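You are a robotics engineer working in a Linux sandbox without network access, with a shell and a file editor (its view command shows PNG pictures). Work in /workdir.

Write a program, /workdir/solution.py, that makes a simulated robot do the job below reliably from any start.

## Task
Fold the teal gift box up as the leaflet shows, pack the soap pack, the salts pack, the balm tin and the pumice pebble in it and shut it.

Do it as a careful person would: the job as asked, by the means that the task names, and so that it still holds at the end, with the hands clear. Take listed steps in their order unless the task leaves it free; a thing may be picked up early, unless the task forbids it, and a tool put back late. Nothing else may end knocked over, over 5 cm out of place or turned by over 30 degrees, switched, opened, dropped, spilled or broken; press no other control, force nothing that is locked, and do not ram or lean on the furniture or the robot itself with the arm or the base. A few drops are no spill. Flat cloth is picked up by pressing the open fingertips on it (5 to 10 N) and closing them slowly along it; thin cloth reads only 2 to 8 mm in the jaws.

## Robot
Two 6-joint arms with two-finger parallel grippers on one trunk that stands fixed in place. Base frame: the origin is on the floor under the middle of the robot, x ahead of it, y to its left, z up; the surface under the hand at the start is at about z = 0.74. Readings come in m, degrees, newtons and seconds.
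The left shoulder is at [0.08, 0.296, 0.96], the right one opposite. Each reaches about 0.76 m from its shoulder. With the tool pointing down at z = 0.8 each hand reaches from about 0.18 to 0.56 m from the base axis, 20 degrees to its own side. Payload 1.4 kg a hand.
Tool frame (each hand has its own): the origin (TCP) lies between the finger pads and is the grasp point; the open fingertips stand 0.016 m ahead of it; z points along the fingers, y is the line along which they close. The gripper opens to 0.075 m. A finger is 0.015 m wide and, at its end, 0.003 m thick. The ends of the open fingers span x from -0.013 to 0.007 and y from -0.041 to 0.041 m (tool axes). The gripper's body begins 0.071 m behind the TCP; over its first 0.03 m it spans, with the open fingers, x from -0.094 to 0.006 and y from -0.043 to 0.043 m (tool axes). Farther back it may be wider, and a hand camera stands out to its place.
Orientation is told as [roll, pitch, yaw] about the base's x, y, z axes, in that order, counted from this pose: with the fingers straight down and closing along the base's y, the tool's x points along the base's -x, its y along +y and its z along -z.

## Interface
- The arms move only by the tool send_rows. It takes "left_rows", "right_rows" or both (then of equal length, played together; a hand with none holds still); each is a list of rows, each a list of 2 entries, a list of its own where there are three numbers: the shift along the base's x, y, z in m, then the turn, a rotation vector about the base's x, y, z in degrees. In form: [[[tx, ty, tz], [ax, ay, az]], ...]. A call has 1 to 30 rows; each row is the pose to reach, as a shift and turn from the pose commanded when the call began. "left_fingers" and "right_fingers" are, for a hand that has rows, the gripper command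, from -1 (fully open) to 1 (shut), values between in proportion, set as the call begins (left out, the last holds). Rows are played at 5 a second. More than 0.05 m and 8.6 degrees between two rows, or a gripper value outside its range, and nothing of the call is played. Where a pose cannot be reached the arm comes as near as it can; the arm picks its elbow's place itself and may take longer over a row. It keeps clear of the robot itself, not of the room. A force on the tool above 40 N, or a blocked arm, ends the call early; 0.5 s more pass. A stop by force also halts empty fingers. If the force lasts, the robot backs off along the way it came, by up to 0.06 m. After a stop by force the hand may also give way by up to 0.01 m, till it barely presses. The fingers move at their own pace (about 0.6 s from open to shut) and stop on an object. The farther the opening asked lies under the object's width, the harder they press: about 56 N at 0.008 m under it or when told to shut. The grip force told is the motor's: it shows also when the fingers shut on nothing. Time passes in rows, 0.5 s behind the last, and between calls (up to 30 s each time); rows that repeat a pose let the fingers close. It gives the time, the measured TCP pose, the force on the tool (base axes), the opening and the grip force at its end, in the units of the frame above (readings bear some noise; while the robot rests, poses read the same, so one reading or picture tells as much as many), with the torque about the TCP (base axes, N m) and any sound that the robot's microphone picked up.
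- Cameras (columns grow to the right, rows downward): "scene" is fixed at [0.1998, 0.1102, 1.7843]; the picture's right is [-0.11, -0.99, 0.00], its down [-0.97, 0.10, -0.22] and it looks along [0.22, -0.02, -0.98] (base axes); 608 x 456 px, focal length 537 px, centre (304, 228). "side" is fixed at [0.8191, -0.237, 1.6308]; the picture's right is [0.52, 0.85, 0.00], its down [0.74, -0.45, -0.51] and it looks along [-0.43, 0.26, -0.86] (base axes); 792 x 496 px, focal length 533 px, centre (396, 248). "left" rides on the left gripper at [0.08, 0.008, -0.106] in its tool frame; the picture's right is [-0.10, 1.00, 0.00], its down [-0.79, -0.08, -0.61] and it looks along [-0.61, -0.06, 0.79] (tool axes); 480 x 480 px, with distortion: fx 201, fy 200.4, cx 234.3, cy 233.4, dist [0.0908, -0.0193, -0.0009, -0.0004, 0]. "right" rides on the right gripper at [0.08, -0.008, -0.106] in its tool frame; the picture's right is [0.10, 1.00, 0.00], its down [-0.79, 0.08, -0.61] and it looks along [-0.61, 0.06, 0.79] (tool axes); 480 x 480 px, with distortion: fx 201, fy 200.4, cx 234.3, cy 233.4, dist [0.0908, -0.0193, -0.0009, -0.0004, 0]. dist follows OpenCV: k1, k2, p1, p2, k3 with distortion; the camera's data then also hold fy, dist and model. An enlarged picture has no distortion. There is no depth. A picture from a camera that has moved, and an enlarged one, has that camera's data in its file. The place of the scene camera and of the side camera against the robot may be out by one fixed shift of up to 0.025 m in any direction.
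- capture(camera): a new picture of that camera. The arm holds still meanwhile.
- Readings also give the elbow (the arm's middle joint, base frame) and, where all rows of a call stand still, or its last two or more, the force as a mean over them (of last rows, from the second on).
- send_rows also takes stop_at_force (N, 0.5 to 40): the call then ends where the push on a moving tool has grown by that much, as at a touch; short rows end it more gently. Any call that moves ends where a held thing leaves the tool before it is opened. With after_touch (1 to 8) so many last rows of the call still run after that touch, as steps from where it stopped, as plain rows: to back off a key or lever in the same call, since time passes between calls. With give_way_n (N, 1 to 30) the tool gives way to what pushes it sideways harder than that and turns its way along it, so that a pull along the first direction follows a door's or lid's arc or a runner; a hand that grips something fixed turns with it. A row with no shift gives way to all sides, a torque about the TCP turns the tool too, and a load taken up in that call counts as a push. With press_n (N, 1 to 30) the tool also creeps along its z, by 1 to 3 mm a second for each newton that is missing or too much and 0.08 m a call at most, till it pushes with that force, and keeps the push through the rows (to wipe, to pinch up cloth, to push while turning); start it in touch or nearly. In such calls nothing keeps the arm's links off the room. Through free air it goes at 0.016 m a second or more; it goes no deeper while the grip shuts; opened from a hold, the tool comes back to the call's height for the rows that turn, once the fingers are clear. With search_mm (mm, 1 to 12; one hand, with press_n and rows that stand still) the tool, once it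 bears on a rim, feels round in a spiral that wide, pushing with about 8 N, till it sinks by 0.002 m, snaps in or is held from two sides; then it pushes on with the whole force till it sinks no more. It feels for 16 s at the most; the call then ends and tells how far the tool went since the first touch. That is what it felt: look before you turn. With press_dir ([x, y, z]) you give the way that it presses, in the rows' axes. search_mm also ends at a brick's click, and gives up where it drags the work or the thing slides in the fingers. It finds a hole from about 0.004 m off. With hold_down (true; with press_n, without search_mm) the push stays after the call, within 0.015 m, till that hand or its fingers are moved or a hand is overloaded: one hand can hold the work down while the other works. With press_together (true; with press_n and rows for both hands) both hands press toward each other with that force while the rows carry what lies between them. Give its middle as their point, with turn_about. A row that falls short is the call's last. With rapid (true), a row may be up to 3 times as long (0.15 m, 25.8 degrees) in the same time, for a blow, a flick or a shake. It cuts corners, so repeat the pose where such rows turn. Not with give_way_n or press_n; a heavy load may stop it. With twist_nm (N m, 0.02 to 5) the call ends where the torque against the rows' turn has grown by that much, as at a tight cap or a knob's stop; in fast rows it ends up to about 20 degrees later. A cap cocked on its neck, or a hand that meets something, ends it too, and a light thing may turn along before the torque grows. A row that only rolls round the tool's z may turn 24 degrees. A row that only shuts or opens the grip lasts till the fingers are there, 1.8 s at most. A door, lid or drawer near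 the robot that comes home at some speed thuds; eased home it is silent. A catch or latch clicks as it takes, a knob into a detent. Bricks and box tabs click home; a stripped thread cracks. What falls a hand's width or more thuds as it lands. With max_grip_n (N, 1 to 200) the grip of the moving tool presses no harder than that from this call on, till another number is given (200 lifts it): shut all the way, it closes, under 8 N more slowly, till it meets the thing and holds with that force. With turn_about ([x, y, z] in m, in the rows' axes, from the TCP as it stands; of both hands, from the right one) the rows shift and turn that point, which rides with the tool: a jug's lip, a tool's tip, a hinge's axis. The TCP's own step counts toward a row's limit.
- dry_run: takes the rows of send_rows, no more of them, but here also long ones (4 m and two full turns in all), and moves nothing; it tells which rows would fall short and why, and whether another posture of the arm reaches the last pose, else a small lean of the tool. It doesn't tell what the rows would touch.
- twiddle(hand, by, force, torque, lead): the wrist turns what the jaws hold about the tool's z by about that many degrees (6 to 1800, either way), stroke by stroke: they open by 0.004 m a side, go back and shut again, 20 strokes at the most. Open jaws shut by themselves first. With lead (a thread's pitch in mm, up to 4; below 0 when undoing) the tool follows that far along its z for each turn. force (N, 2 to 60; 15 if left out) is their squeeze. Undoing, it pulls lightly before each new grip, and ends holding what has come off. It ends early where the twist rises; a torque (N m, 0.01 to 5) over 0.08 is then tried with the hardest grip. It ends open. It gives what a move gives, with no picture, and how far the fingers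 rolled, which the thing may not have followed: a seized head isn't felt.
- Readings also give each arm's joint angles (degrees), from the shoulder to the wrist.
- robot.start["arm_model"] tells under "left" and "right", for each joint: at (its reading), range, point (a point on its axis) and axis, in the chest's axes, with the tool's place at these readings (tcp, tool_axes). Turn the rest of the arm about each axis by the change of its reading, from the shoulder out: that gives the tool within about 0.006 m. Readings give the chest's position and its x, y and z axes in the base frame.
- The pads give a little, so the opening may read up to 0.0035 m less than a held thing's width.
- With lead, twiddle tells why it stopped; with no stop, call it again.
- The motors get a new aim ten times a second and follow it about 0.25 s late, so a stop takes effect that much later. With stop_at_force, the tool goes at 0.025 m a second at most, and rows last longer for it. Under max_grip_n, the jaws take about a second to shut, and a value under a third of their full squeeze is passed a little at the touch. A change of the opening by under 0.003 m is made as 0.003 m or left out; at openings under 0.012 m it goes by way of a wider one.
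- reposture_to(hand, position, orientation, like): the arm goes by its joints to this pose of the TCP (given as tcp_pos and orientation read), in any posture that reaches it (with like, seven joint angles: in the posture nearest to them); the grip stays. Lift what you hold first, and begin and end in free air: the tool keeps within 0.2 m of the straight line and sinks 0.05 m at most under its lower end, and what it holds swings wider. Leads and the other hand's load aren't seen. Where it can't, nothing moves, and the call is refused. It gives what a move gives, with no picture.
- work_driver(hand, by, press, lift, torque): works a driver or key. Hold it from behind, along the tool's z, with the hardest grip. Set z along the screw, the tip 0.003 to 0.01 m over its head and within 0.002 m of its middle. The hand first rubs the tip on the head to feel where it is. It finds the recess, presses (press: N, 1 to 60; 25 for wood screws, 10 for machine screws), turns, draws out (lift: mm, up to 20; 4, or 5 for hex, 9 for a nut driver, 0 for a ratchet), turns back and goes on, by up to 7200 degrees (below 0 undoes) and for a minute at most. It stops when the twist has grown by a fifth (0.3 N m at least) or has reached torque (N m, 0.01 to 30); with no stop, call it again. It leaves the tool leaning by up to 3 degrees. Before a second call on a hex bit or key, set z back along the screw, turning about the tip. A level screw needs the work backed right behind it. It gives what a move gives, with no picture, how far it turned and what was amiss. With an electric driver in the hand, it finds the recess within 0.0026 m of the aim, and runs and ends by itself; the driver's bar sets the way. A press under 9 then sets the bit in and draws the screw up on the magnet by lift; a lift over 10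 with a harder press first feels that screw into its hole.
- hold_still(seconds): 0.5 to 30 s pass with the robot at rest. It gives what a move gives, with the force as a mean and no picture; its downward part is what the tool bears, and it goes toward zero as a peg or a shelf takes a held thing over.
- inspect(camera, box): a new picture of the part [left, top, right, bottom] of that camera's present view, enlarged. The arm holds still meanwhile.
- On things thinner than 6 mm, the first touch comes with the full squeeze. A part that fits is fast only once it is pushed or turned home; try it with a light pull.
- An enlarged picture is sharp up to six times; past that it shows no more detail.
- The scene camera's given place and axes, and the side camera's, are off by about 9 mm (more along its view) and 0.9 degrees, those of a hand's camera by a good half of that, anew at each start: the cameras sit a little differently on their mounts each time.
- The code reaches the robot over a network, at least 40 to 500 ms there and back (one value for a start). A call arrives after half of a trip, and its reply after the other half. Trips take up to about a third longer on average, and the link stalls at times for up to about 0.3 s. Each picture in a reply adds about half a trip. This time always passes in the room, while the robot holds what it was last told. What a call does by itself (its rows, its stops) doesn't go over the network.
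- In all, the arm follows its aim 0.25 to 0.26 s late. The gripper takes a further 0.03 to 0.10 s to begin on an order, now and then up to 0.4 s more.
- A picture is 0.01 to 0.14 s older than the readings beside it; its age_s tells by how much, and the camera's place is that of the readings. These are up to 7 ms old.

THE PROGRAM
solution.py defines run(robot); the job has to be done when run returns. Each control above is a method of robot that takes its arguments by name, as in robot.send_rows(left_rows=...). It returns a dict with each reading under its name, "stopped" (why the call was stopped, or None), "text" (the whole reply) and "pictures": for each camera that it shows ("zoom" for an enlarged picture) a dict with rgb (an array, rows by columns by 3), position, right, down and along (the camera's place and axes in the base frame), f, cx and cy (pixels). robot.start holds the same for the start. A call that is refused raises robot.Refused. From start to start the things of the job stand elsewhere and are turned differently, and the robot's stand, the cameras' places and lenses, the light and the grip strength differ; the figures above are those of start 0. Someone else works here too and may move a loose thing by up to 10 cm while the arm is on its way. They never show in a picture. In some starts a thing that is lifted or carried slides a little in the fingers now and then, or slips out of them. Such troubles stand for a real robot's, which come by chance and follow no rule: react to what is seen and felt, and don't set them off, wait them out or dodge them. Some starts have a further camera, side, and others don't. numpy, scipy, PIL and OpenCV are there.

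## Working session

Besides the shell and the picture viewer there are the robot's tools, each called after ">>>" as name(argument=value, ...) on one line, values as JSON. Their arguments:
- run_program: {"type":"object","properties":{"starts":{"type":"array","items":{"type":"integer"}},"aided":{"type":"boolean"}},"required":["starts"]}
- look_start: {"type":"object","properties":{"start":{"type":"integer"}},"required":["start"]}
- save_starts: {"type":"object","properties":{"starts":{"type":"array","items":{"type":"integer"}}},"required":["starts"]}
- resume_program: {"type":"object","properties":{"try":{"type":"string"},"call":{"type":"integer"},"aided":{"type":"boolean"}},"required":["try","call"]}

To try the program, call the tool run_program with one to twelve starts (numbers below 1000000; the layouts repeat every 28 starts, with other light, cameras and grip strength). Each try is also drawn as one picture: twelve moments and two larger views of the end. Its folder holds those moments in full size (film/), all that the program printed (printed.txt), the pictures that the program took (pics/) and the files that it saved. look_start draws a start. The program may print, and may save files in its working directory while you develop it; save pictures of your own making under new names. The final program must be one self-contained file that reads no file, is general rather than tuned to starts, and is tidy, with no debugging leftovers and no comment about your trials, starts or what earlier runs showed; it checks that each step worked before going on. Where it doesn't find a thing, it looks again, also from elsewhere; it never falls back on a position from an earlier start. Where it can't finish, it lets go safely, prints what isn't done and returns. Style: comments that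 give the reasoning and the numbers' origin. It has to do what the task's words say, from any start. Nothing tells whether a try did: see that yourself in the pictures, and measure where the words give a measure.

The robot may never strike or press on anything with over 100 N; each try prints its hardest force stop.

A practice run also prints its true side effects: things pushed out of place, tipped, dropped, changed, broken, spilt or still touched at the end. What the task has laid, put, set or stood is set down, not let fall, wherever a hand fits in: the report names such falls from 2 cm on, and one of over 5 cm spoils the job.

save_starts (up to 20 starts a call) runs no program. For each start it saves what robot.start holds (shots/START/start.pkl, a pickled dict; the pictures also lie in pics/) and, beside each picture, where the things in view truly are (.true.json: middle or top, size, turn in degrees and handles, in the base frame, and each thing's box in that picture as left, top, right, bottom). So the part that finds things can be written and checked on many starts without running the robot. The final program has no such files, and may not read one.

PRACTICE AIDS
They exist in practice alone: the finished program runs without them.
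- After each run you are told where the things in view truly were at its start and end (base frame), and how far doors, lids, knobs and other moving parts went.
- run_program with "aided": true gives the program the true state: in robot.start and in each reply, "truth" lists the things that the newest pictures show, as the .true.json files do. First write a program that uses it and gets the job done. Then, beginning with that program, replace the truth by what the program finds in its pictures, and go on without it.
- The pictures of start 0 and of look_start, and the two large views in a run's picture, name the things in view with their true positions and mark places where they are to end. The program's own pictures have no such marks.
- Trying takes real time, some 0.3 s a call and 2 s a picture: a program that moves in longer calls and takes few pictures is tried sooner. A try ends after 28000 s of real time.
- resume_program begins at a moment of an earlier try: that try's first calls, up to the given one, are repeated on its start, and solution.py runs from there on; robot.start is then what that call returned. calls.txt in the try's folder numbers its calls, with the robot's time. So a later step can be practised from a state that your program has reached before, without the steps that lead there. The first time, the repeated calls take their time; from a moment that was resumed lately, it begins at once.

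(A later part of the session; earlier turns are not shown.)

```bash
cd /workdir && ls && cat dev/main.py && cat b.sh o.sh ff.sh && wc -l src/*.py dev/*.py
```

```text
__pycache__
b.sh
b1.sh
dev
ff.sh
geo.py
last.sh
mont.py
o.sh
pics
runs
shots
solution.py
src
start0
summ.py
def main(j):
    j.find_blank(); j.survey(); mark('a')
    j.fold_flap(j.stance('far side','near side'),133); mark('b')
    j.fold_flap(j.stance('near side'),133); mark('c')
    for e in('far','near'): j.turn_ear(e+' front ear',68,148)
    mark('d')
    for e in('far','near'): j.turn_ear(e+' back ear',80,157)
    mark('e')
    j.roll_front(); mark('f')
cd /workdir; cat src/p[0-9].py dev/dbg.py dev/main.py > solution.py
if [ -n "$1" ]; then echo "STATE='$(base64 -w0 runs/$1/mark_$2.pkl)'" >> solution.py; grep "MARK $2 " runs/$1/out.txt; fi
python3 -m py_compile solution.py
cd /workdir/runs; n=$(ls | sort -V | tail -1 | cut -c1-3); for d in ${n}_*; do echo "== $d"; sed -n "/${1:-.}/,\$p" $d/out.txt | tr -s ' ' | grep -Ev "${2:-XXXX}"; done
cd /workdir; (python3 dev/f.py $(seq 0 13) > /tmp/f1 2>&1 & python3 dev/f.py $(seq 14 27) > /tmp/f2 2>&1; wait); cat /tmp/f1 /tmp/f2 | tr -s ' ' | cut -c1-130 | awk '/ ok /{printf "%s; ",$1" ok "$3" "$4" "$5; next}{print}' | tail -50
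   296 src/p1.py
   495 src/p2.py
   449 src/p3.py
    11 dev/a1.py
     7 dev/a2.py
    16 dev/a3.py
    32 dev/a4.py
    19 dev/a5.py
    11 dev/a6.py
    11 dev/a7.py
    20 dev/a8.py
    23 dev/a9.py
    22 dev/body.py
    24 dev/c1.py
    24 dev/c2.py
    25 dev/c3.py
    17 dev/c4.py
    15 dev/c5.py
    65 dev/dbg.py
    23 dev/e1.py
    16 dev/e2.py
    20 dev/e3.py
    33 dev/e4.py
    27 dev/e5.py
    22 dev/e6.py
    17 dev/e7.py
    11 dev/e8.py
     5 dev/e9.py
    36 dev/f.py
    35 dev/flat.py
    11 dev/i1.py
    18 dev/i2.py
    22 dev/i3.py
     9 dev/i4.py
    35 dev/kin.py
    60 dev/lib0.py
   101 dev/lib1.py
    31 dev/lib2.py
     9 dev/main.py
     5 dev/o.py
    11 dev/off.py
    10 dev/t1.py
    20 dev/t2.py
    40 dev/things.py
    27 dev/v1.py
    18 dev/v2.py
  2254 total
```

```bash
cd /workdir && cat src/p1.py
```

```text
"""Fold the teal gift box, pack the four things in it and shut it.

Units are mm, degrees and newtons (torques in N m); they are changed only where the robot is spoken to.
The box frame lies on the table under the middle of the box's floor: X points to the side that is farther
from the robot, Y to the front wall, Z up.
"""
import itertools
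from collections import namedtuple

import cv2
import numpy as np
from scipy.optimize import least_squares
from scipy.spatial.transform import Rotation

TABLE = 740.0
CARD = 3.0  # thickness of the blank
OPEN = 75.0  # widest opening of the jaws
TIP = np.array([0, 0, 16.0])  # poses here are those of the fingertips, which stand this far ahead of the TCP
EX, EY, EZ = np.eye(3)
DOWN = np.diag([-1.0, 1, -1])  # tool axes at roll = pitch = yaw = 0


class GiveUp(Exception):
    """The job can't be carried on."""


# ---------------------------------------------------------------------------------------------- geometry

def vec(*values):
    return np.array(values, float)


def sin(angle):
    return np.sin(np.radians(angle))


def cos(angle):
    return np.cos(np.radians(angle))


def atan2(y, x):
    return np.degrees(np.arctan2(y, x))


def norm(v):
    return np.linalg.norm(v, axis=-1)


def unit(v):
    return v / (norm(v)[..., None] + 1e-12)


def cross(a, b):
    return a[..., [1, 2, 0]] * b[..., [2, 0, 1]] - a[..., [2, 0, 1]] * b[..., [1, 2, 0]]


def heading(angle):
    return vec(cos(angle), sin(angle), 0)


def turn(rotvec):
    return cv2.Rodrigues(np.radians(rotvec))[0]


def turn_of(matrix):
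    return Rotation.from_matrix(matrix).as_rotvec(degrees=True)


def tool_axes(z, x):
    """Orientation with the fingers along z and the camera's side towards x."""
    z = unit(z)
    x = unit(x - z * (z @ x))
    return np.column_stack([x, cross(z, x), z])


# A waypoint: fingertips, tool axes, force and torque to exert, and speed as a part of the longest row.
Pose = namedtuple("Pose", "p R load pace", defaults=(np.zeros(6), 0.7))


# -------------------------------------------------------------------------------------------------- arms

def ball_row(a, b, radii, count):
    return np.column_stack([np.linspace(a, b, count), np.linspace(*np.broadcast_to(radii, 2), count)])


def gap(a, b):
    """Least distance between two sets of balls (rows of x, y, z, radius)."""
    return (norm(a[:, None, :3] - b[None, :, :3]) - a[:, None, 3] - b[None, :, 3]).min()


# The hand as balls in tool axes, measured in pictures of it: motor, camera stalk, camera and slide rail.
PALM = np.vstack([ball_row([-44, 0, -190], [-44, 0, -115], 33, 4), ball_row([-20, 0, -140], [65, 0, -135], 8, 6),
                  [[86, 0, -133, 25]]] + [ball_row([x, -34, -92], [x, 34, -92], 13, 4) for x in (-6, -44, -82)])
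# A finger is a triangular plate with a flat pad at y = 0; its edge on the camera's side is straight.
FINGER = np.vstack([ball_row([2, 1, -3], [1, 4, -26], (3, 5), 5), ball_row([-4, 1, -3], [-19, 4, -26], (3, 5), 5),
                    ball_row([-1, 6, -34], [-8, 15, -70], (7, 15), 4),
                    ball_row([-22, 6, -34], [-42, 15, -70], (7, 15), 4), [[-75, 15, -77, 13]]])

HAND_ABOVE_TIPS = np.vstack([PALM, FINGER, FINGER])[:, 2] < -50


def hand_balls(pose, width):
    finger = FINGER + [0, width / 2, 0, 0]
    balls = np.vstack([PALM, finger, finger * [1, -1, 1, 1]])
    balls[:, :3] = balls[:, :3] @ pose.R.T + pose.p
    return balls


class Arm:
    """Kinematics and state of one arm. Joints: swing, shoulder, elbow, wrist pitch, wrist lean, roll."""

    # Sizes and ranges from robot.start["arm_model"]. The elbow is kept from stretching fully, where the
    # robot's own solver could flip it.
    UPPER, FORE, LINK, CRANK = 264.0, 252.3, 74.0, 13.76
    WRIST = vec(-44, 0, -182.3)
    LOW, HIGH = vec(-145, -87, 20, -87, -80, -117), vec(145, 117, 174, 87, 80, 117)
    # The joints act as springs (N m per radian) and stick within a band of their aim (degrees).
    STIFFNESS = vec(80, 80, 80, 10, 10, 10)
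    STICKING = vec(0.42, 1.5, 0.8, 1.0, 0.85, 0.8)
    DROOP = vec(0, 0.2, 0.1, 0, 0, 0)
    # The robot keeps these balls round palm and camera off its body; dry_run tells where it begins to refuse.
    GUARD = np.array([[-41.0, 0, -75, 85], [85, 0, -127, 32]])

    def __init__(self, name, reply):
        self.name = name
        self.side = 1 if name == "left" else -1
        self.mount = vec(*reply["chest position"]) * 1000 + vec(60, 300 * self.side, 0)
        # True joint angles less the read ones, and what the arm's flexing adds; both kept up by the hand camera.
        self.offset, self.shift = np.zeros(6), np.zeros(3)
        self.read(reply)
        self.restart()

    def read(self, reply):
        axes = Rotation.from_euler("xyz", reply[self.name + "_orientation"], degrees=True).as_matrix() @ DOWN
        self.joints = self.solve(Pose(vec(*reply[self.name + "_tcp_pos"]) * 1000 + self.shift + axes @ TIP, axes))
        self.width = reply[self.name + "_gripper_width"] * 1000

    def restart(self):
        """Take the measured pose as the commanded one, as the robot does after a stop."""
        self.command = self.aim = self.joints
        self.sense = np.zeros(6)
        self.load = np.zeros(6)

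    @property
    def base(self):
        return self.mount + self.shift

    @property
    def pose(self):
        return self.chain(self.joints + self.offset)[0]

    @property
    def goal(self):
        return self.chain(self.aim + self.offset)[0]._replace(load=self.load)

    def chain(self, q):
        """The tool's pose, and each joint's axis with a point on it."""
        out, across = heading(q[0]), heading(q[0] + 90)
        points = [self.base, self.base + 20 * out]
        for length, pitch in ((self.UPPER, q[1]), (self.FORE, q[1] + q[2] - self.CRANK), (self.LINK, q[1:4].sum())):
            along = out * sin(pitch) + EZ * cos(pitch)
            points.append(points[-1] + length * along)
        x = cross(across, along)
        z = along * cos(q[4]) + across * sin(q[4])
        axes = tool_axes(z, x * cos(q[5]) + cross(z, x) * sin(q[5]))
        pose = Pose(points[-1] - axes @ self.WRIST, axes)
        return pose, np.array([EZ, across, across, across, -x, z]), np.array(points + points[-1:])

    def solve(self, pose):
        """Joint angles for a pose; out of reach, the elbow's angle falls below its range."""
        wrist = pose.p + pose.R @ self.WRIST - self.base
        swing = atan2(wrist[1], wrist[0])
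        out, z = heading(swing), pose.R[:, 2]
        pitch = atan2(z @ out, z[2]) % 360
        u = vec(wrist @ out - 20, wrist[2]) - self.LINK * vec(sin(pitch), cos(pitch))
        c = (u @ u - self.UPPER ** 2 - self.FORE ** 2) / (2 * self.UPPER * self.FORE)
        bend = np.degrees(np.arccos(np.clip(c, -1, cos(4))))
        shoulder = atan2(*u) - atan2(self.FORE * sin(bend), self.UPPER + self.FORE * cos(bend))
        x = out * cos(pitch) - EZ * sin(pitch)
        return vec(swing, shoulder, bend + self.CRANK, pitch - shoulder - bend - self.CRANK,
                   np.degrees(np.arcsin(z @ heading(swing + 90))), atan2(cross(x, pose.R[:, 0]) @ z, x @ pose.R[:, 0]))

    def slack(self, q):
        return min((q - self.LOW).min(), (self.HIGH - q).min())

    def balls(self, q, width):
        """Upper arm (the first five), forearm, wrist and hand."""
        pose, axes, points = self.chain(q)
        fore, back = turn(axes[1] * self.CRANK) @ unit(points[3] - points[2]), axes[4]
        return np.vstack([ball_row(points[1], points[2], 42, 5), ball_row(points[3] - 245 * fore, points[3], 37, 7),
                          ball_row(points[3] + 30 * back, points[4] + 40 * back, 32, 3),
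                          [[*(points[4] + 70 * back), 38]], hand_balls(pose, width)])

    def present_balls(self):
        return self.balls(self.joints + self.offset, self.width)

    def clearance(self, q, width, obstacles=None):
        """Room left to the crossbar that carries the arms, and to some balls."""
        balls, pose = self.balls(q, width), self.chain(q)[0]
        guarded = np.vstack([balls[5:], np.column_stack([self.GUARD[:, :3] @ pose.R.T + pose.p, self.GUARD[:, 3]])])
        outside = np.maximum(np.abs(guarded[:, :3] - self.shift - [0, 0, 855]) - [150, 420, 38], 0)
        room = (norm(outside) - guarded[:, 3]).min()
        return room if obstacles is None else min(room, gap(balls, obstacles) - 5)

    def comfort(self, poses, width=OPEN, obstacles=None):
        """Degrees of joint travel or mm of room, whichever is less, to spare over some poses."""
        qs = [self.solve(pose) for pose in poses]
        spare = min(self.slack(q - self.offset) for q in qs)
        if spare < 0:
            return spare
        return min(spare, *(self.clearance(q - self.offset + self.wound(q, pose.load), width, obstacles) - 10
                            for q, pose in zip(qs, poses)))

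    def wound(self, q, load):
        """How far the joints' springs must be wound up for the tool to exert a load."""
        pose, axes, points = self.chain(q)
        return np.degrees((cross(axes, pose.p - points) @ load[:3] / 1000 + axes @ load[3:]) / self.STIFFNESS)

    def order(self, q, load):
        """The joint command that brings the true joints to q and makes the tool exert the load there."""
        aim = q - self.offset
        self.sense = np.clip(self.sense + (aim - self.aim) / 0.2, -1, 1)  # friction turns over within 0.4 degrees
        self.aim, self.load = aim, load
        command = aim + self.STICKING * self.sense - self.DROOP + self.wound(q, load)
        return np.clip(command, self.LOW - [0, 0, 3, 0, 0, 0], self.HIGH)


class Motion:
    """Turns waypoints into rows."""

    ROW_MM, ROW_DEGREES = 46.0, 8.2  # a little under the limits of send_rows
    ROW_NEWTONS = 10.0

    def __init__(self, robot):
        self.robot = robot
        self.left, self.right = self.arms = [Arm(name, robot.start) for name in ("left", "right")]
        self.told = ""

    def other(self, arm):
        return self.right if arm is self.left else self.left

    def rows_between(self, a, b):
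        return max(norm(b.p - a.p) / self.ROW_MM, norm(turn_of(b.R @ a.R.T)) / self.ROW_DEGREES,
                   norm(b.load - a.load) / self.ROW_NEWTONS)

    def move(self, paths, **options):
        """Straight lines through each arm's waypoints, the arms in step. False if the call was cut short."""
        last = {arm: arm.goal for arm in paths}
        tracks = {arm: [] for arm in paths}
        for i in range(max(map(len, paths.values()))):
            goals = {arm: path[min(i, len(path) - 1)] for arm, path in paths.items()}
            count = int(max(self.rows_between(last[arm], b) / b.pace for arm, b in goals.items())) + 1
            for arm, b in goals.items():
                a = last[arm]
                swing = turn_of(b.R @ a.R.T)
                for part in np.arange(1, count + 1) / count:
                    q = arm.solve(Pose(a.p + (b.p - a.p) * part, turn(swing * part) @ a.R))
                    tracks[arm].append((q, a.load + (b.load - a.load) * part))
            last = goals
        return self.play(tracks, **options)

    def play(self, tracks, width=None, squeeze=200, wait=0):
        """Run through lists of (true joint angles, load). The jaws start for the width as the call begins."""
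        commands = {arm: [arm.command] for arm in tracks}
        for i in range(max(map(len, tracks.values())) + wait):
            orders = {arm: arm.order(*track[min(i, len(track) - 1)]) for arm, track in tracks.items()}
            count = 1 + int(max(self.rows_between(arm.chain(commands[arm][-1])[0], arm.chain(q)[0])
                                for arm, q in orders.items()))
            for arm, q in orders.items():
                commands[arm] += list(np.linspace(commands[arm][-1], q, count + 1)[1:])
        self.told = ""
        for first in range(1, max(map(len, commands.values())), 30):
            call = {}
            for arm, qs in commands.items():
                a = arm.chain(arm.command)[0]
                poses = [arm.chain(q)[0] for q in qs[first:first + 30]]
                call[arm.name + "_rows"] = [[((b.p - a.p - (b.R - a.R) @ TIP) / 1000).tolist(),
                                             turn_of(b.R @ a.R.T).tolist()] for b in poses]
                if width is not None and first == 1:
                    call[arm.name + "_fingers"] = float(np.clip(1 - 2 * width / OPEN, -1, 1))
                    call["max_grip_n"] = squeeze
            reply = self.robot.send_rows(**call)
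            self.told += reply["text"]
            cut = False
            for arm in self.arms:
                arm.read(reply)
                if arm in tracks:
                    arm.command = commands[arm][first:first + 30][-1]
                    if reply["stopped"] or arm.name + " hand out of reach" in reply["text"]:
                        arm.restart()
                        cut = True
            if cut:
                return False
        return True
```

```bash
cd /workdir && cat src/p3.py
```

```text
# ----------------------------------------------------------------------------------------------- the job

def shapes(name, angles):
    return [{name: angle} for angle in angles]


def raised(pose, by, pace=0.7):
    return Pose(pose.p + EZ * by, pose.R, pace=pace)


def pressing(pose, newtons):
    return pose._replace(load=vec(0, 0, -newtons, 0, 0, 0))


class Flap:
    """One hand's poses at a flap, in the plane across its crease.

    The jaws straddle the flap: the inner fingertip is on the box's side of the crease, the outer pad at the free
    edge. `rock` leans the hand towards the box; `lean` tilts it along the crease, which only helps the reach.
    """

    def __init__(self, box, name, arm, along, facing, lean):
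        self.box, self.name, self.arm, self.lean = box, name, arm, lean
        panel = PANELS[name]
        self.out = panel.out
        self.crease = panel.crease + panel.axis * along
        self.length = panel.length
        self.facing = panel.axis * facing
        self.first, self.last = -3.0, 0.0  # how far the hand may rock

    @property
    def angle(self):
        return self.box[self.name]

    def ray(self, angle):
        return self.out * cos(angle) + EZ * sin(angle)

    def axes(self, rock):
        return turn(self.ray(rock) * self.lean) @ tool_axes(self.ray(rock - 90), self.facing)

    def straddle(self, rock, width, press=0.0, inside=0.0, above=0.0, pace=0.7, both=False):
        """The inner tip `inside` the crease, pressing; with `both`, the outer tip is kept lightly on the table.

        A third as much push towards the box lets the table's friction take over part of the jaws' squeeze from
        the inner tip, which would otherwise slide onto the flap.
        """
        tip = self.crease - self.out * inside + EZ * (above + CARD / 2)
        jaw, corner = self.ray(rock) * width, self.ray(rock + 90) * 5 * abs(sin(self.lean))
        return self.box.pose(tip + jaw / 2 + corner, self.axes(rock), -(EZ + self.out / 3) * press,
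                             tip + both * jaw / 5, pace=pace)

    def by_faces(self, angle, radius, press=0.0, torque=0.0, pace=0.7, box=None):
        """The flap between the pads, at this angle, with the tips `radius` from the crease."""
        box = (box or self.box).copy({self.name: angle})
        pose = box.on(self.name, self.crease + self.out * radius, self.axes(-90))
        return pose._replace(load=np.r_[-EZ * press, box.axes @ cross(self.out, EZ) * torque], pace=pace)


class Job:
    def __init__(self, robot):
        self.motion = Motion(robot)
        self.left, self.right = self.arms = self.motion.arms
        self.sight = Sight(robot, self.arms)
        self.box = self.sight.box
        self.edge = None  # x of the table's near edge
        self.things = {}  # the last sighting of each thing that is still on the table

    # ------------------------------------------------------------------------------------ getting about

    def go(self, arm, *poses, **options):
        return self.motion.move({arm: poses}, **options)

    def rest_pose(self, arm):
        return Pose(vec(270, 480 * arm.side, 940), turn(EZ * 40 * arm.side) @ DOWN)

    def route(self, arm, goal, width):
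        """Joint angles that lead up, across and down to a pose, by the lowest way that is clear."""
        start = arm.goal
        others, card = self.motion.other(arm).present_balls(), self.box.balls()
        rest = arm.solve(self.rest_pose(arm))

        def column(pose, height):
            """Straight up from a pose, drawing in towards the shoulder where the arm is too short for that."""
            qs = []
            for z in np.linspace(pose.p[2], max(pose.p[2], height), 2 + int(max(height - pose.p[2], 0) / 40)):
                q = arm.solve(Pose(vec(*pose.p[:2], z), pose.R))
                qs.append(np.clip(q, arm.LOW + arm.offset, arm.HIGH + arm.offset))
            return qs if pose.p[2] < height else qs[:1]

        def across(a, b):
            rows = self.motion.rows_between(arm.chain(a)[0], arm.chain(b)[0])
            return list(np.linspace(a, b, 2 + int(max(rows / 0.8, np.abs(b - a).max() / 7))))[1:]

        best = None
        for detour, height in itertools.product((False, True), (75, 120, 180, 260)):
            up, down = column(start, TABLE + height), column(goal, TABLE + height)[::-1]
            middle = across(up[-1], rest) + across(rest, down[0]) if detour else across(up[-1], down[0])
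            room = 99
            for q in middle[:-1]:
                balls = arm.balls(q, width)
                room = min(room, arm.clearance(q, width, others) + 8, gap(balls, card),
                           (balls[:, 2] - balls[:, 3]).min() - TABLE - THING_HEIGHT)
            if best is None or room > best[0] + 3:
                best = room, up[1:] + middle + down[1:]
            if room > 15:
                break
        note("route %s %.0f" % (arm.name, best[0]), best[0] < 10)  #D
        return [(q, np.zeros(6)) for q in best[1]]

    def travel(self, arm, goal, width=OPEN):
        for _ in range(3):
            if self.motion.play({arm: self.route(arm, goal, max(width or 0, arm.width))}, width):
                return
        raise GiveUp(f"the {arm.name} arm does not get to where it is needed")

    def park(self, *arms):
        for arm in arms:
            if norm(arm.goal.p - self.rest_pose(arm).p) > 40:
                self.travel(arm, self.rest_pose(arm), None)

    def obstacles(self, box, but=()):
        """The things on the table and the raised panels, but for those that hang on some creases, as balls."""
        balls = [box.balls([name for name in PANELS if not set(lineage(name)) & set(but)])]
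        for name, thing in self.things.items():
            grid = np.array(list(itertools.product((-1, 0, 1), (-1, 1), (0,)))) * (vec(*THINGS[name], 0) / 2 - 10)
            balls.append(np.column_stack([grid @ turn(EZ * thing.yaw).T + thing.place + EZ * 9, np.full(6, 13)]))
        return np.vstack(balls)

    def room(self, arm, pose, width, obstacles, others=None):
        """What is to spare in a pose: joint travel, and room to the robot, the table and the obstacles."""
        spare = arm.comfort([pose], width, others)
        if spare < 0:
            return spare
        hand = hand_balls(pose, width)
        return min(spare, (hand[:, 2] - hand[:, 3])[HAND_ABOVE_TIPS].min() - TABLE - 5, gap(hand, obstacles) - 2)

    # ------------------------------------------------------------------------------------------ looking

    def look(self, arm, slid=0.3, moved=()):
        """Look at the box with a hand's camera and the scene camera. If it isn't as expected, look again with
        the arms out of the way, and give False: the hands are then no longer where they were."""
        views = [self.sight.take("scene", self.box.outlines())] + ([self.sight.take(arm.name)] if arm else [])
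        good = self.sight.update(views, slid, moved)
        keep(views, self)  #D
        if not good:
            note("LOST %.2f" % self.sight.matched)  #D
            self.park(*self.arms)
            self.sight.search(self.sight.take("scene"), np.arange(-60, 61, 6))
            others = [shapes(name, range(0, 125, 5)) for name in CREASES if self.box[name] > 10]
            views = [self.sight.take("scene", self.box.outlines())]
            if not self.sight.update(views, 30, [*moved, *others]):
                keep(views, self)  #D
                raise GiveUp("the box is not seen in the shape it should have")
        return good

    def approach(self, arm, aim, width=OPEN):
        """Bring a hand to the pose that `aim` works out from the box's place, and measure that place from there."""
        for _ in range(3):
            before = self.box.origin
            self.travel(arm, aim(), width)
            if self.look(arm, 2) and norm(self.box.origin - before) < 12:
                return
        raise GiveUp("the box is not seen from the hand")

    def survey(self):
        """Find the things on the table in enlarged pictures of its two halves."""
        self.park(*self.arms)
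        self.things = {}
        for side in (1, -1):
            middle, reach = vec(480, side * 350), vec(290, 330)
            corners = [vec(*middle + reach * signs, TABLE) for signs in itertools.product((-1, 1), repeat=2)]
            for name, thing in find_things(self.sight.take("scene", np.array(corners)), middle, reach, 2).items():
                if thing.misfit <= self.things.get(name, thing).misfit:
                    self.things[name] = thing
        seen(self.things)  #D

    def find_blank(self):
        self.park(*self.arms)
        self.box.numbers[:2] = 450, 0
        for _ in range(3):
            scene = self.sight.take("scene")
            self.sight.search(scene, np.arange(-180, 180, 6))
            if self.sight.update([scene], 30):
                break
        else:
            raise GiveUp("the flat blank is not in view")
        for x, y, z, yaw in ((400, 240, 940, 0), (330, 170, 930, -75), (400, 290, 880, -95)):
            self.motion.move({arm: [Pose(vec(x, y * arm.side, z), turn(EZ * yaw * arm.side) @ DOWN, pace=0.9)]
                              for arm in self.arms}, width=OPEN)
            for arm in self.arms:
                view = self.sight.take(arm.name)
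                self.sight.find_mount(view)
                self.sight.update([view])
        self.sight.place(scene)
        self.edge = self.sight.table_edge(scene) or 150.0
        note("edge %s B%s" % (self.edge, berr()))  #D

    # ----------------------------------------------------------------------------------- moving the box

    def places(self):
        """Where the box can lie square to the table's edge and between the things."""
        ys = sorted([(thing.place[1] - self.box.origin[1]) for thing in self.things.values()] + [-650, 400])
        low = self.box.origin[1] + max(y for y in ys if y < 0) + 405
        high = self.box.origin[1] + min(y for y in ys if y > 0) - 235
        low, high = min(low, (low + high) / 2), max(high, (low + high) / 2)
        xs = [x for x in (400, 420, 440) if x > self.edge + 125] + [self.edge + 120] * int(self.edge > 255)
        return [(x, y, 0) for x in xs for y in np.unique(np.clip((50, 90, 130), low, high))]

    def carry(self, place):
        """Slide the box by its inner wall, which the left arm can reach wherever the blank lies."""
        flap = self.plan_flap("inner wall", self.box)
        if flap is None:
            raise GiveUp("the box is out of reach")
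        self.park(self.motion.other(flap.arm))
        radius = self.seize(flap)
        aim = self.box.numbers[:3].copy()
        for _ in range(3):
            miss = place - self.box.numbers[:3]
            if (np.abs(miss) < (5, 12, 2)).all():
                break
            self.go(flap.arm, *[flap.by_faces(90, radius, pace=0.35, box=self.box.copy(place=aim + miss * part))
                                for part in (0.25, 0.5, 0.75, 1)], wait=1)
            aim += miss  # the soft arm trails under the box's friction
            self.box.numbers[:3] = place
            self.look(flap.arm, 10, [shapes("inner wall", range(70, 110, 4))])
            note("carried %s to %s B%s" % (self.box.numbers[:3], np.round(place), berr()))  #D
        self.let_go(flap)

    # -------------------------------------------------------------------------------------------- flaps

    def plan_flap(self, name, box):
        """The arm and stance that can rock farthest at a flap, leaning along the crease no more than needed."""
        obstacles = self.obstacles(box, [name])
        plans = []
        spots = {"side": (-50, 0, 50), "wing": (-20, 20), "wall": (-22, 0, 22), "flap": (-40, 0, 40)}[name[-4:]]
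        for arm, along, facing, lean in itertools.product(self.arms, spots, (1, -1), (0, 12, -12, 24, -24, 36, -36)):
            flap = Flap(box, name, arm, along, facing, lean)

            def free(rock):
                width = flap.length + 22 * (rock < 0)
                extreme = flap.by_faces(90 + rock, 28) if rock > 0 else flap.straddle(rock, width, 0, 12, 10)
                return min(self.room(arm, flap.straddle(rock, width, 18, 12 * (rock < 0)), width, obstacles),
                           arm.comfort([extreme])) > 2

            # The outer fingertip has to come down either on the table or, with the flap's edge, well beyond it.
            inland = box.to_base(flap.crease + flap.out * flap.length)[0] - self.edge
            room = min(self.room(arm, flap.straddle(0, flap.length + 22, inside=10, above=above), flap.length + 22,
                                 obstacles) for above in (0, 35))
            if room < 2 or -9 < inland < 16 or inland < 8 - flap.length or not free(-3):
                continue
            flap.last = max(itertools.takewhile(free, (20, 30, 40, 45, 50, 55, 60)), default=0)
            if inland < 0:  # the outer finger can dip below the table's top
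                flap.first = min(itertools.takewhile(free, (-10, -15, -20)), default=-3)
            flap.merit = min(flap.last, 40) + 0.3 * (flap.last - flap.first - abs(lean) + min(room, 15)) - 0.01 * abs(along)
            plans.append(flap)
        return max(plans, key=lambda flap: flap.merit, default=None)

    def stance(self, name, *later):
        """A good stance at a flap. If there is none, the box goes where it suits this flap and the later ones."""
        def merit(place):
            flaps = [self.plan_flap(each, self.box.copy(place=place)) for each in (name, *later)]
            merits = [flap.merit if flap else 0 for flap in flaps]
            return 2 * merits[0] + sum(merits)

        for _ in range(3):
            flap = self.plan_flap(name, self.box)
            if flap and flap.last >= 40 and abs(self.box.numbers[2]) < 6:
                return flap
            self.carry(max(self.places(), key=merit))
        raise GiveUp(f"no arm can work at the {name}")

    def stroke(self, flap, wide, press):
        """Bend a flap up from the table. The inner tip pins the card beside the crease, the outer pad squeezes
        the flap's edge against it, and the hand rocks about the inner tip, taking the edge along by friction."""
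        arm, first, both = flap.arm, flap.first, flap.first > -5
        last = min(flap.last, 55, 80 + first - flap.angle)
        span = flap.length * cos(flap.angle - first)
        if self.go(arm, flap.straddle(first, wide, 0, 12, 10), flap.straddle(first, wide, 0, 12, pace=0.15),
                   pressing(flap.straddle(first, wide, 0, 12), 5), flap.straddle(first, wide, press, 12, both=both),
                   width=wide):
            tip(flap, "down")  #D
            self.go(arm, flap.straddle(first, span + 12, press, 12, both=both), width=span - 14, squeeze=0.6 * press, wait=4)
            tip(flap, "pinch")  #D
            # Once the flap has risen a little, the inner tip slides into the crease and is caught there.
            self.go(arm, *[flap.straddle(rock, span + inside, press, inside) for rock in np.linspace(first, last, 10)
                           for inside in [np.interp(rock - first, (15, 30), (12, 0))]])
            tip(flap, "rock")  #D
            if arm.load.any():  # unload before opening, or the hand would drop onto the table
                self.go(arm, flap.straddle(last, span, 3))
            self.go(arm, raised(arm.goal, 0), width=wide, wait=1)
        self.go(arm, raised(arm.goal, 14), width=wide)

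    def seize(self, flap):
        """Get a flap upright between the pads. Gives how far the fingertips are from its crease."""
        arm, wide = flap.arm, flap.length + 22
        note("flap %s %s c%s f%s lean %d %d..%d" % (flap.name, arm.name, flap.crease[:2], flap.facing[:2], flap.lean, flap.first, flap.last))  #D
        there = False
        for attempt in range(9):
            if not there:
                self.approach(arm, lambda: flap.straddle(0, wide, 0, 12, max(35, flap.length * sin(flap.angle) + 12)), wide)
            if flap.angle < 24:  # any flatter, and the closing jaws would only jam it
                self.stroke(flap, wide, 10 if flap.angle > 14 else 18 + 2 * (attempt % 3))  # a bent crease is soft
                there = self.look(arm, 5, [shapes(flap.name, range(0, 66, 3))])
                continue
            inside, height = (OPEN - flap.length * cos(flap.angle)) / 2, flap.length * sin(flap.angle)
            self.go(arm, flap.straddle(0, OPEN, inside=inside, above=20),
                    flap.straddle(0, OPEN, inside=inside, above=3, pace=0.3), width=OPEN)
            self.go(arm, flap.by_faces(90, max(flap.length - height + 5, 16), pace=0.25), width=0, wait=2)
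            tip(flap, "grasp")  #D
            if 1 < arm.width < 6:
                return arm.pose.p[2] - flap.by_faces(90, 0).p[2]
            there = self.let_go(flap)
        raise GiveUp(f"the {flap.name} does not come up from the table")

    def let_go(self, flap):
        self.go(flap.arm, raised(flap.arm.pose, 0), width=OPEN, wait=1)
        self.go(flap.arm, flap.by_faces(90, flap.length + 25))
        there = self.look(flap.arm, 8, [shapes(flap.name, range(0, 125, 3))])
        note("free B%s" % berr())  #D
        return there

    def fold_flap(self, flap, most):
        """Fold a flap over as far as the hand can lean, so that it springs back to about upright."""
        self.park(self.motion.other(flap.arm))
        radius, top = self.seize(flap), min(90 + flap.last, most)
        self.go(flap.arm, *[flap.by_faces(angle, radius, 2, 0.15) for angle in np.linspace(90, top, 8)], wait=2)
        tip(flap, "over")  #D
        self.go(flap.arm, *[flap.by_faces(angle, radius) for angle in np.linspace(top, 90, 4)])
        self.let_go(flap)

    # --------------------------------------------------------------------------------------------- ears

    def hold(self, arm, work, spots, rocks=(0,)):
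        """Press the box on the table at one of some spots, clear of the poses in which the other hand will work.

        Upright, both open fingertips press, so that the box can't turn either.
        """
        other = self.motion.other(arm)
        others = np.vstack([other.balls(other.solve(pose), 40) for pose in work])
        others, obstacles = others[others[:, 3] > 10], self.obstacles(self.box)

        def pose(spot, yaw, lean, rock):
            axes = turn(EX * rock) @ turn(heading(yaw + 90) * lean) @ tool_axes(-EZ, heading(yaw))
            return self.box.pose(vec(*spot, CARD + 1), axes)

        def merit(stance):
            room = self.room(arm, pressing(pose(*stance), 14), 0 if stance[3] else OPEN, obstacles, others)
            return min(room, arm.comfort([raised(pose(*stance), 50)]), 20) - 0.05 * abs(stance[2])

        stance = max(itertools.product(spots, range(0, 360, 30), (0, -12, 15, 28), rocks), key=merit)
        note("hold %s %s %.0f" % (arm.name, stance, merit(stance)))  #D
        self.park(other)
        self.approach(arm, lambda: raised(pose(*stance), 50), 0 if stance[3] else OPEN)
        self.go(arm, raised(pose(*stance), 10), raised(pose(*stance), 0, 0.15), pressing(pose(*stance), 14))

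    def release(self, arm):
        if arm.load.any():
            self.go(arm, raised(arm.goal, 0), raised(arm.goal, 10, 0.2))

    def ear_pose(self, name, angle, facing, lean):
        """An ear between the pads, from above, with its side so far short of upright that it clears the floor."""
        panel = PANELS[name]
        up = PANELS[panel.parent].out
        box = self.box.copy({panel.parent: 88 if "far" in name else 85, name: angle})
        return box.on(name, panel.crease + up * 5 + panel.out * 35, turn(EZ * lean) @ tool_axes(-up, panel.out * facing))

    def plan_ear(self, name, most):
        """The arm and grip with which the wrist can roll an ear farthest: (angle, arm, facing, lean)."""
        plans, obstacles = [], self.obstacles(self.box, [name]) - [0, 0, 0, 8]  # the fingers may brush the side
        for arm, facing, lean in itertools.product(self.arms, (1, -1), (0, 15, -15, 30, -30, 42, -42)):
            def free(angle, above=0):
                return self.room(arm, raised(self.ear_pose(name, angle, facing, lean), above), CARD, obstacles) > 1

            angles = np.linspace(self.box[name], most, 16) if free(self.box[name], 30) else []
            plans.append((max(itertools.takewhile(free, angles), default=0), arm, facing, lean))
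        nearer = self.left if "front" in name else self.right
        return max(plans, key=lambda plan: 3 * plan[0] + 10 * (plan[1] is nearer) - abs(plan[3]))

    def turn_ear(self, name, most):
        """Fold an ear in and over to the given angle, from which it springs back to a little over half of it."""
        reached = 0
        for _ in range(5):
            top, arm, facing, lean = self.plan_ear(name, most)
            if top < reached + 6:
                break
            note("ear %s %s f%d lean %d top %.0f" % (name, arm.name, facing, lean, top))  #D
            G["top"] = top  #D

            def poses(first, last):
                return [self.ear_pose(name, angle, facing, lean) for angle in np.linspace(first, last, 2 + int(abs(last - first) / 11))]

            self.hold(self.motion.other(arm), poses(self.box[name], top)[::2], [(0, 112), (0, 95), (0, 60), (0, -220), (0, -270)])
            self.approach(arm, lambda: raised(self.ear_pose(name, self.box[name], facing, lean), 35), 36)
            start = self.ear_pose(name, self.box[name], facing, lean)
            self.go(arm, raised(start, 25), raised(start, 0, 0.25))
            self.go(arm, start, width=0, wait=2)
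            where(arm, "grip")  #D
            self.go(arm, *poses(self.box[name], top), wait=2)
            where(arm, "over")  #D
            self.go(arm, *poses(top, 0.6 * top - 5))
            self.go(arm, raised(arm.pose, 0), width=30, wait=1)
            self.go(arm, raised(arm.goal, 40))
            self.release(self.motion.other(arm))
            self.look(arm, 5, [shapes(name, range(0, 125, 4)), shapes(PANELS[name].parent, range(55, 92, 3))])
            note("ear B%s" % berr())  #D
            if self.box[name] > 0.55 * top - 15:
                reached = top
        if self.box[name] < 60:
            raise GiveUp(f"the {name} does not stay folded in")

    # -------------------------------------------------------------------------------------------- front

    def roll_front(self):
        arm = self.left
        flap = Flap(self.box, "inner wall", arm, 0, -1, 0)
        flap.last = 55

        def lifted(angle, radius):
            return flap.by_faces(90 - 0.55 * angle, radius, box=self.box.copy({"front wall": angle}), pace=0.4)

        def finger(y, z, width, pace=0.3):
            return self.box.pose(vec(0, y + width / 2, z), flap.axes(0), pace=pace)

        self.hold(self.right, [lifted(88, 20), finger(60, 40, 40)], [(x, y) for x in (-20, 0) for y in (0, 15)], (35, 45))
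        radius = self.seize(flap)
        self.go(arm, *[lifted(angle, radius)._replace(load=vec(0, 0, 4 * (angle < 20), 0, 0, 0)) for angle in np.linspace(0, 88, 9)], wait=2)
        where(arm, "front up"); snap((0, 70, 30), 300)  #D
        self.go(arm, *[lifted(angle, radius) for angle in (70, 55)], flap.by_faces(45, radius, box=self.box.copy({"front wall": 45})))
        self.go(arm, raised(arm.pose, 0), width=42, wait=1)
        self.go(arm, finger(110, 105, 42, 0.7), finger(155, 105, 42, 0.7))
        self.look(arm, 3, [[{"front wall": a, "inner wall": b} for a in range(0, 70, 6) for b in range(24, 80, 8)]])
        where(arm, "rest"); snap((0, 70, 30), 300)  #D
        self.go(arm, finger(155, 70, 42, 0.7), finger(128, 72, 42), finger(92, 77, 42), finger(64, 66, 42), finger(62, 48, 42))
        where(arm, "swept"); snap((0, 70, 30), 300)  #D
        self.go(arm, finger(64, 36, 30), width=30, wait=1)
        where(arm, "r1")  #D
        self.go(arm, finger(75, 26, 18), width=18, wait=1)
        where(arm, "r2"); snap((0, 70, 30), 300)  #D
        self.go(arm, finger(83, 22, 10), width=0, wait=2)
        where(arm, "r3")  #D
        self.go(arm, pressing(finger(83, 20, 10), 15), wait=2)
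        where(arm, "r4"); snap((0, 70, 30), 300)  #D
        self.go(arm, raised(arm.pose, 0))
        self.go(arm, raised(arm.goal, 0), width=40, wait=1)
        self.go(arm, raised(arm.goal, 70))
        where(arm, "r5"); snap((0, 70, 30), 300)  #D
        self.release(self.right)
```

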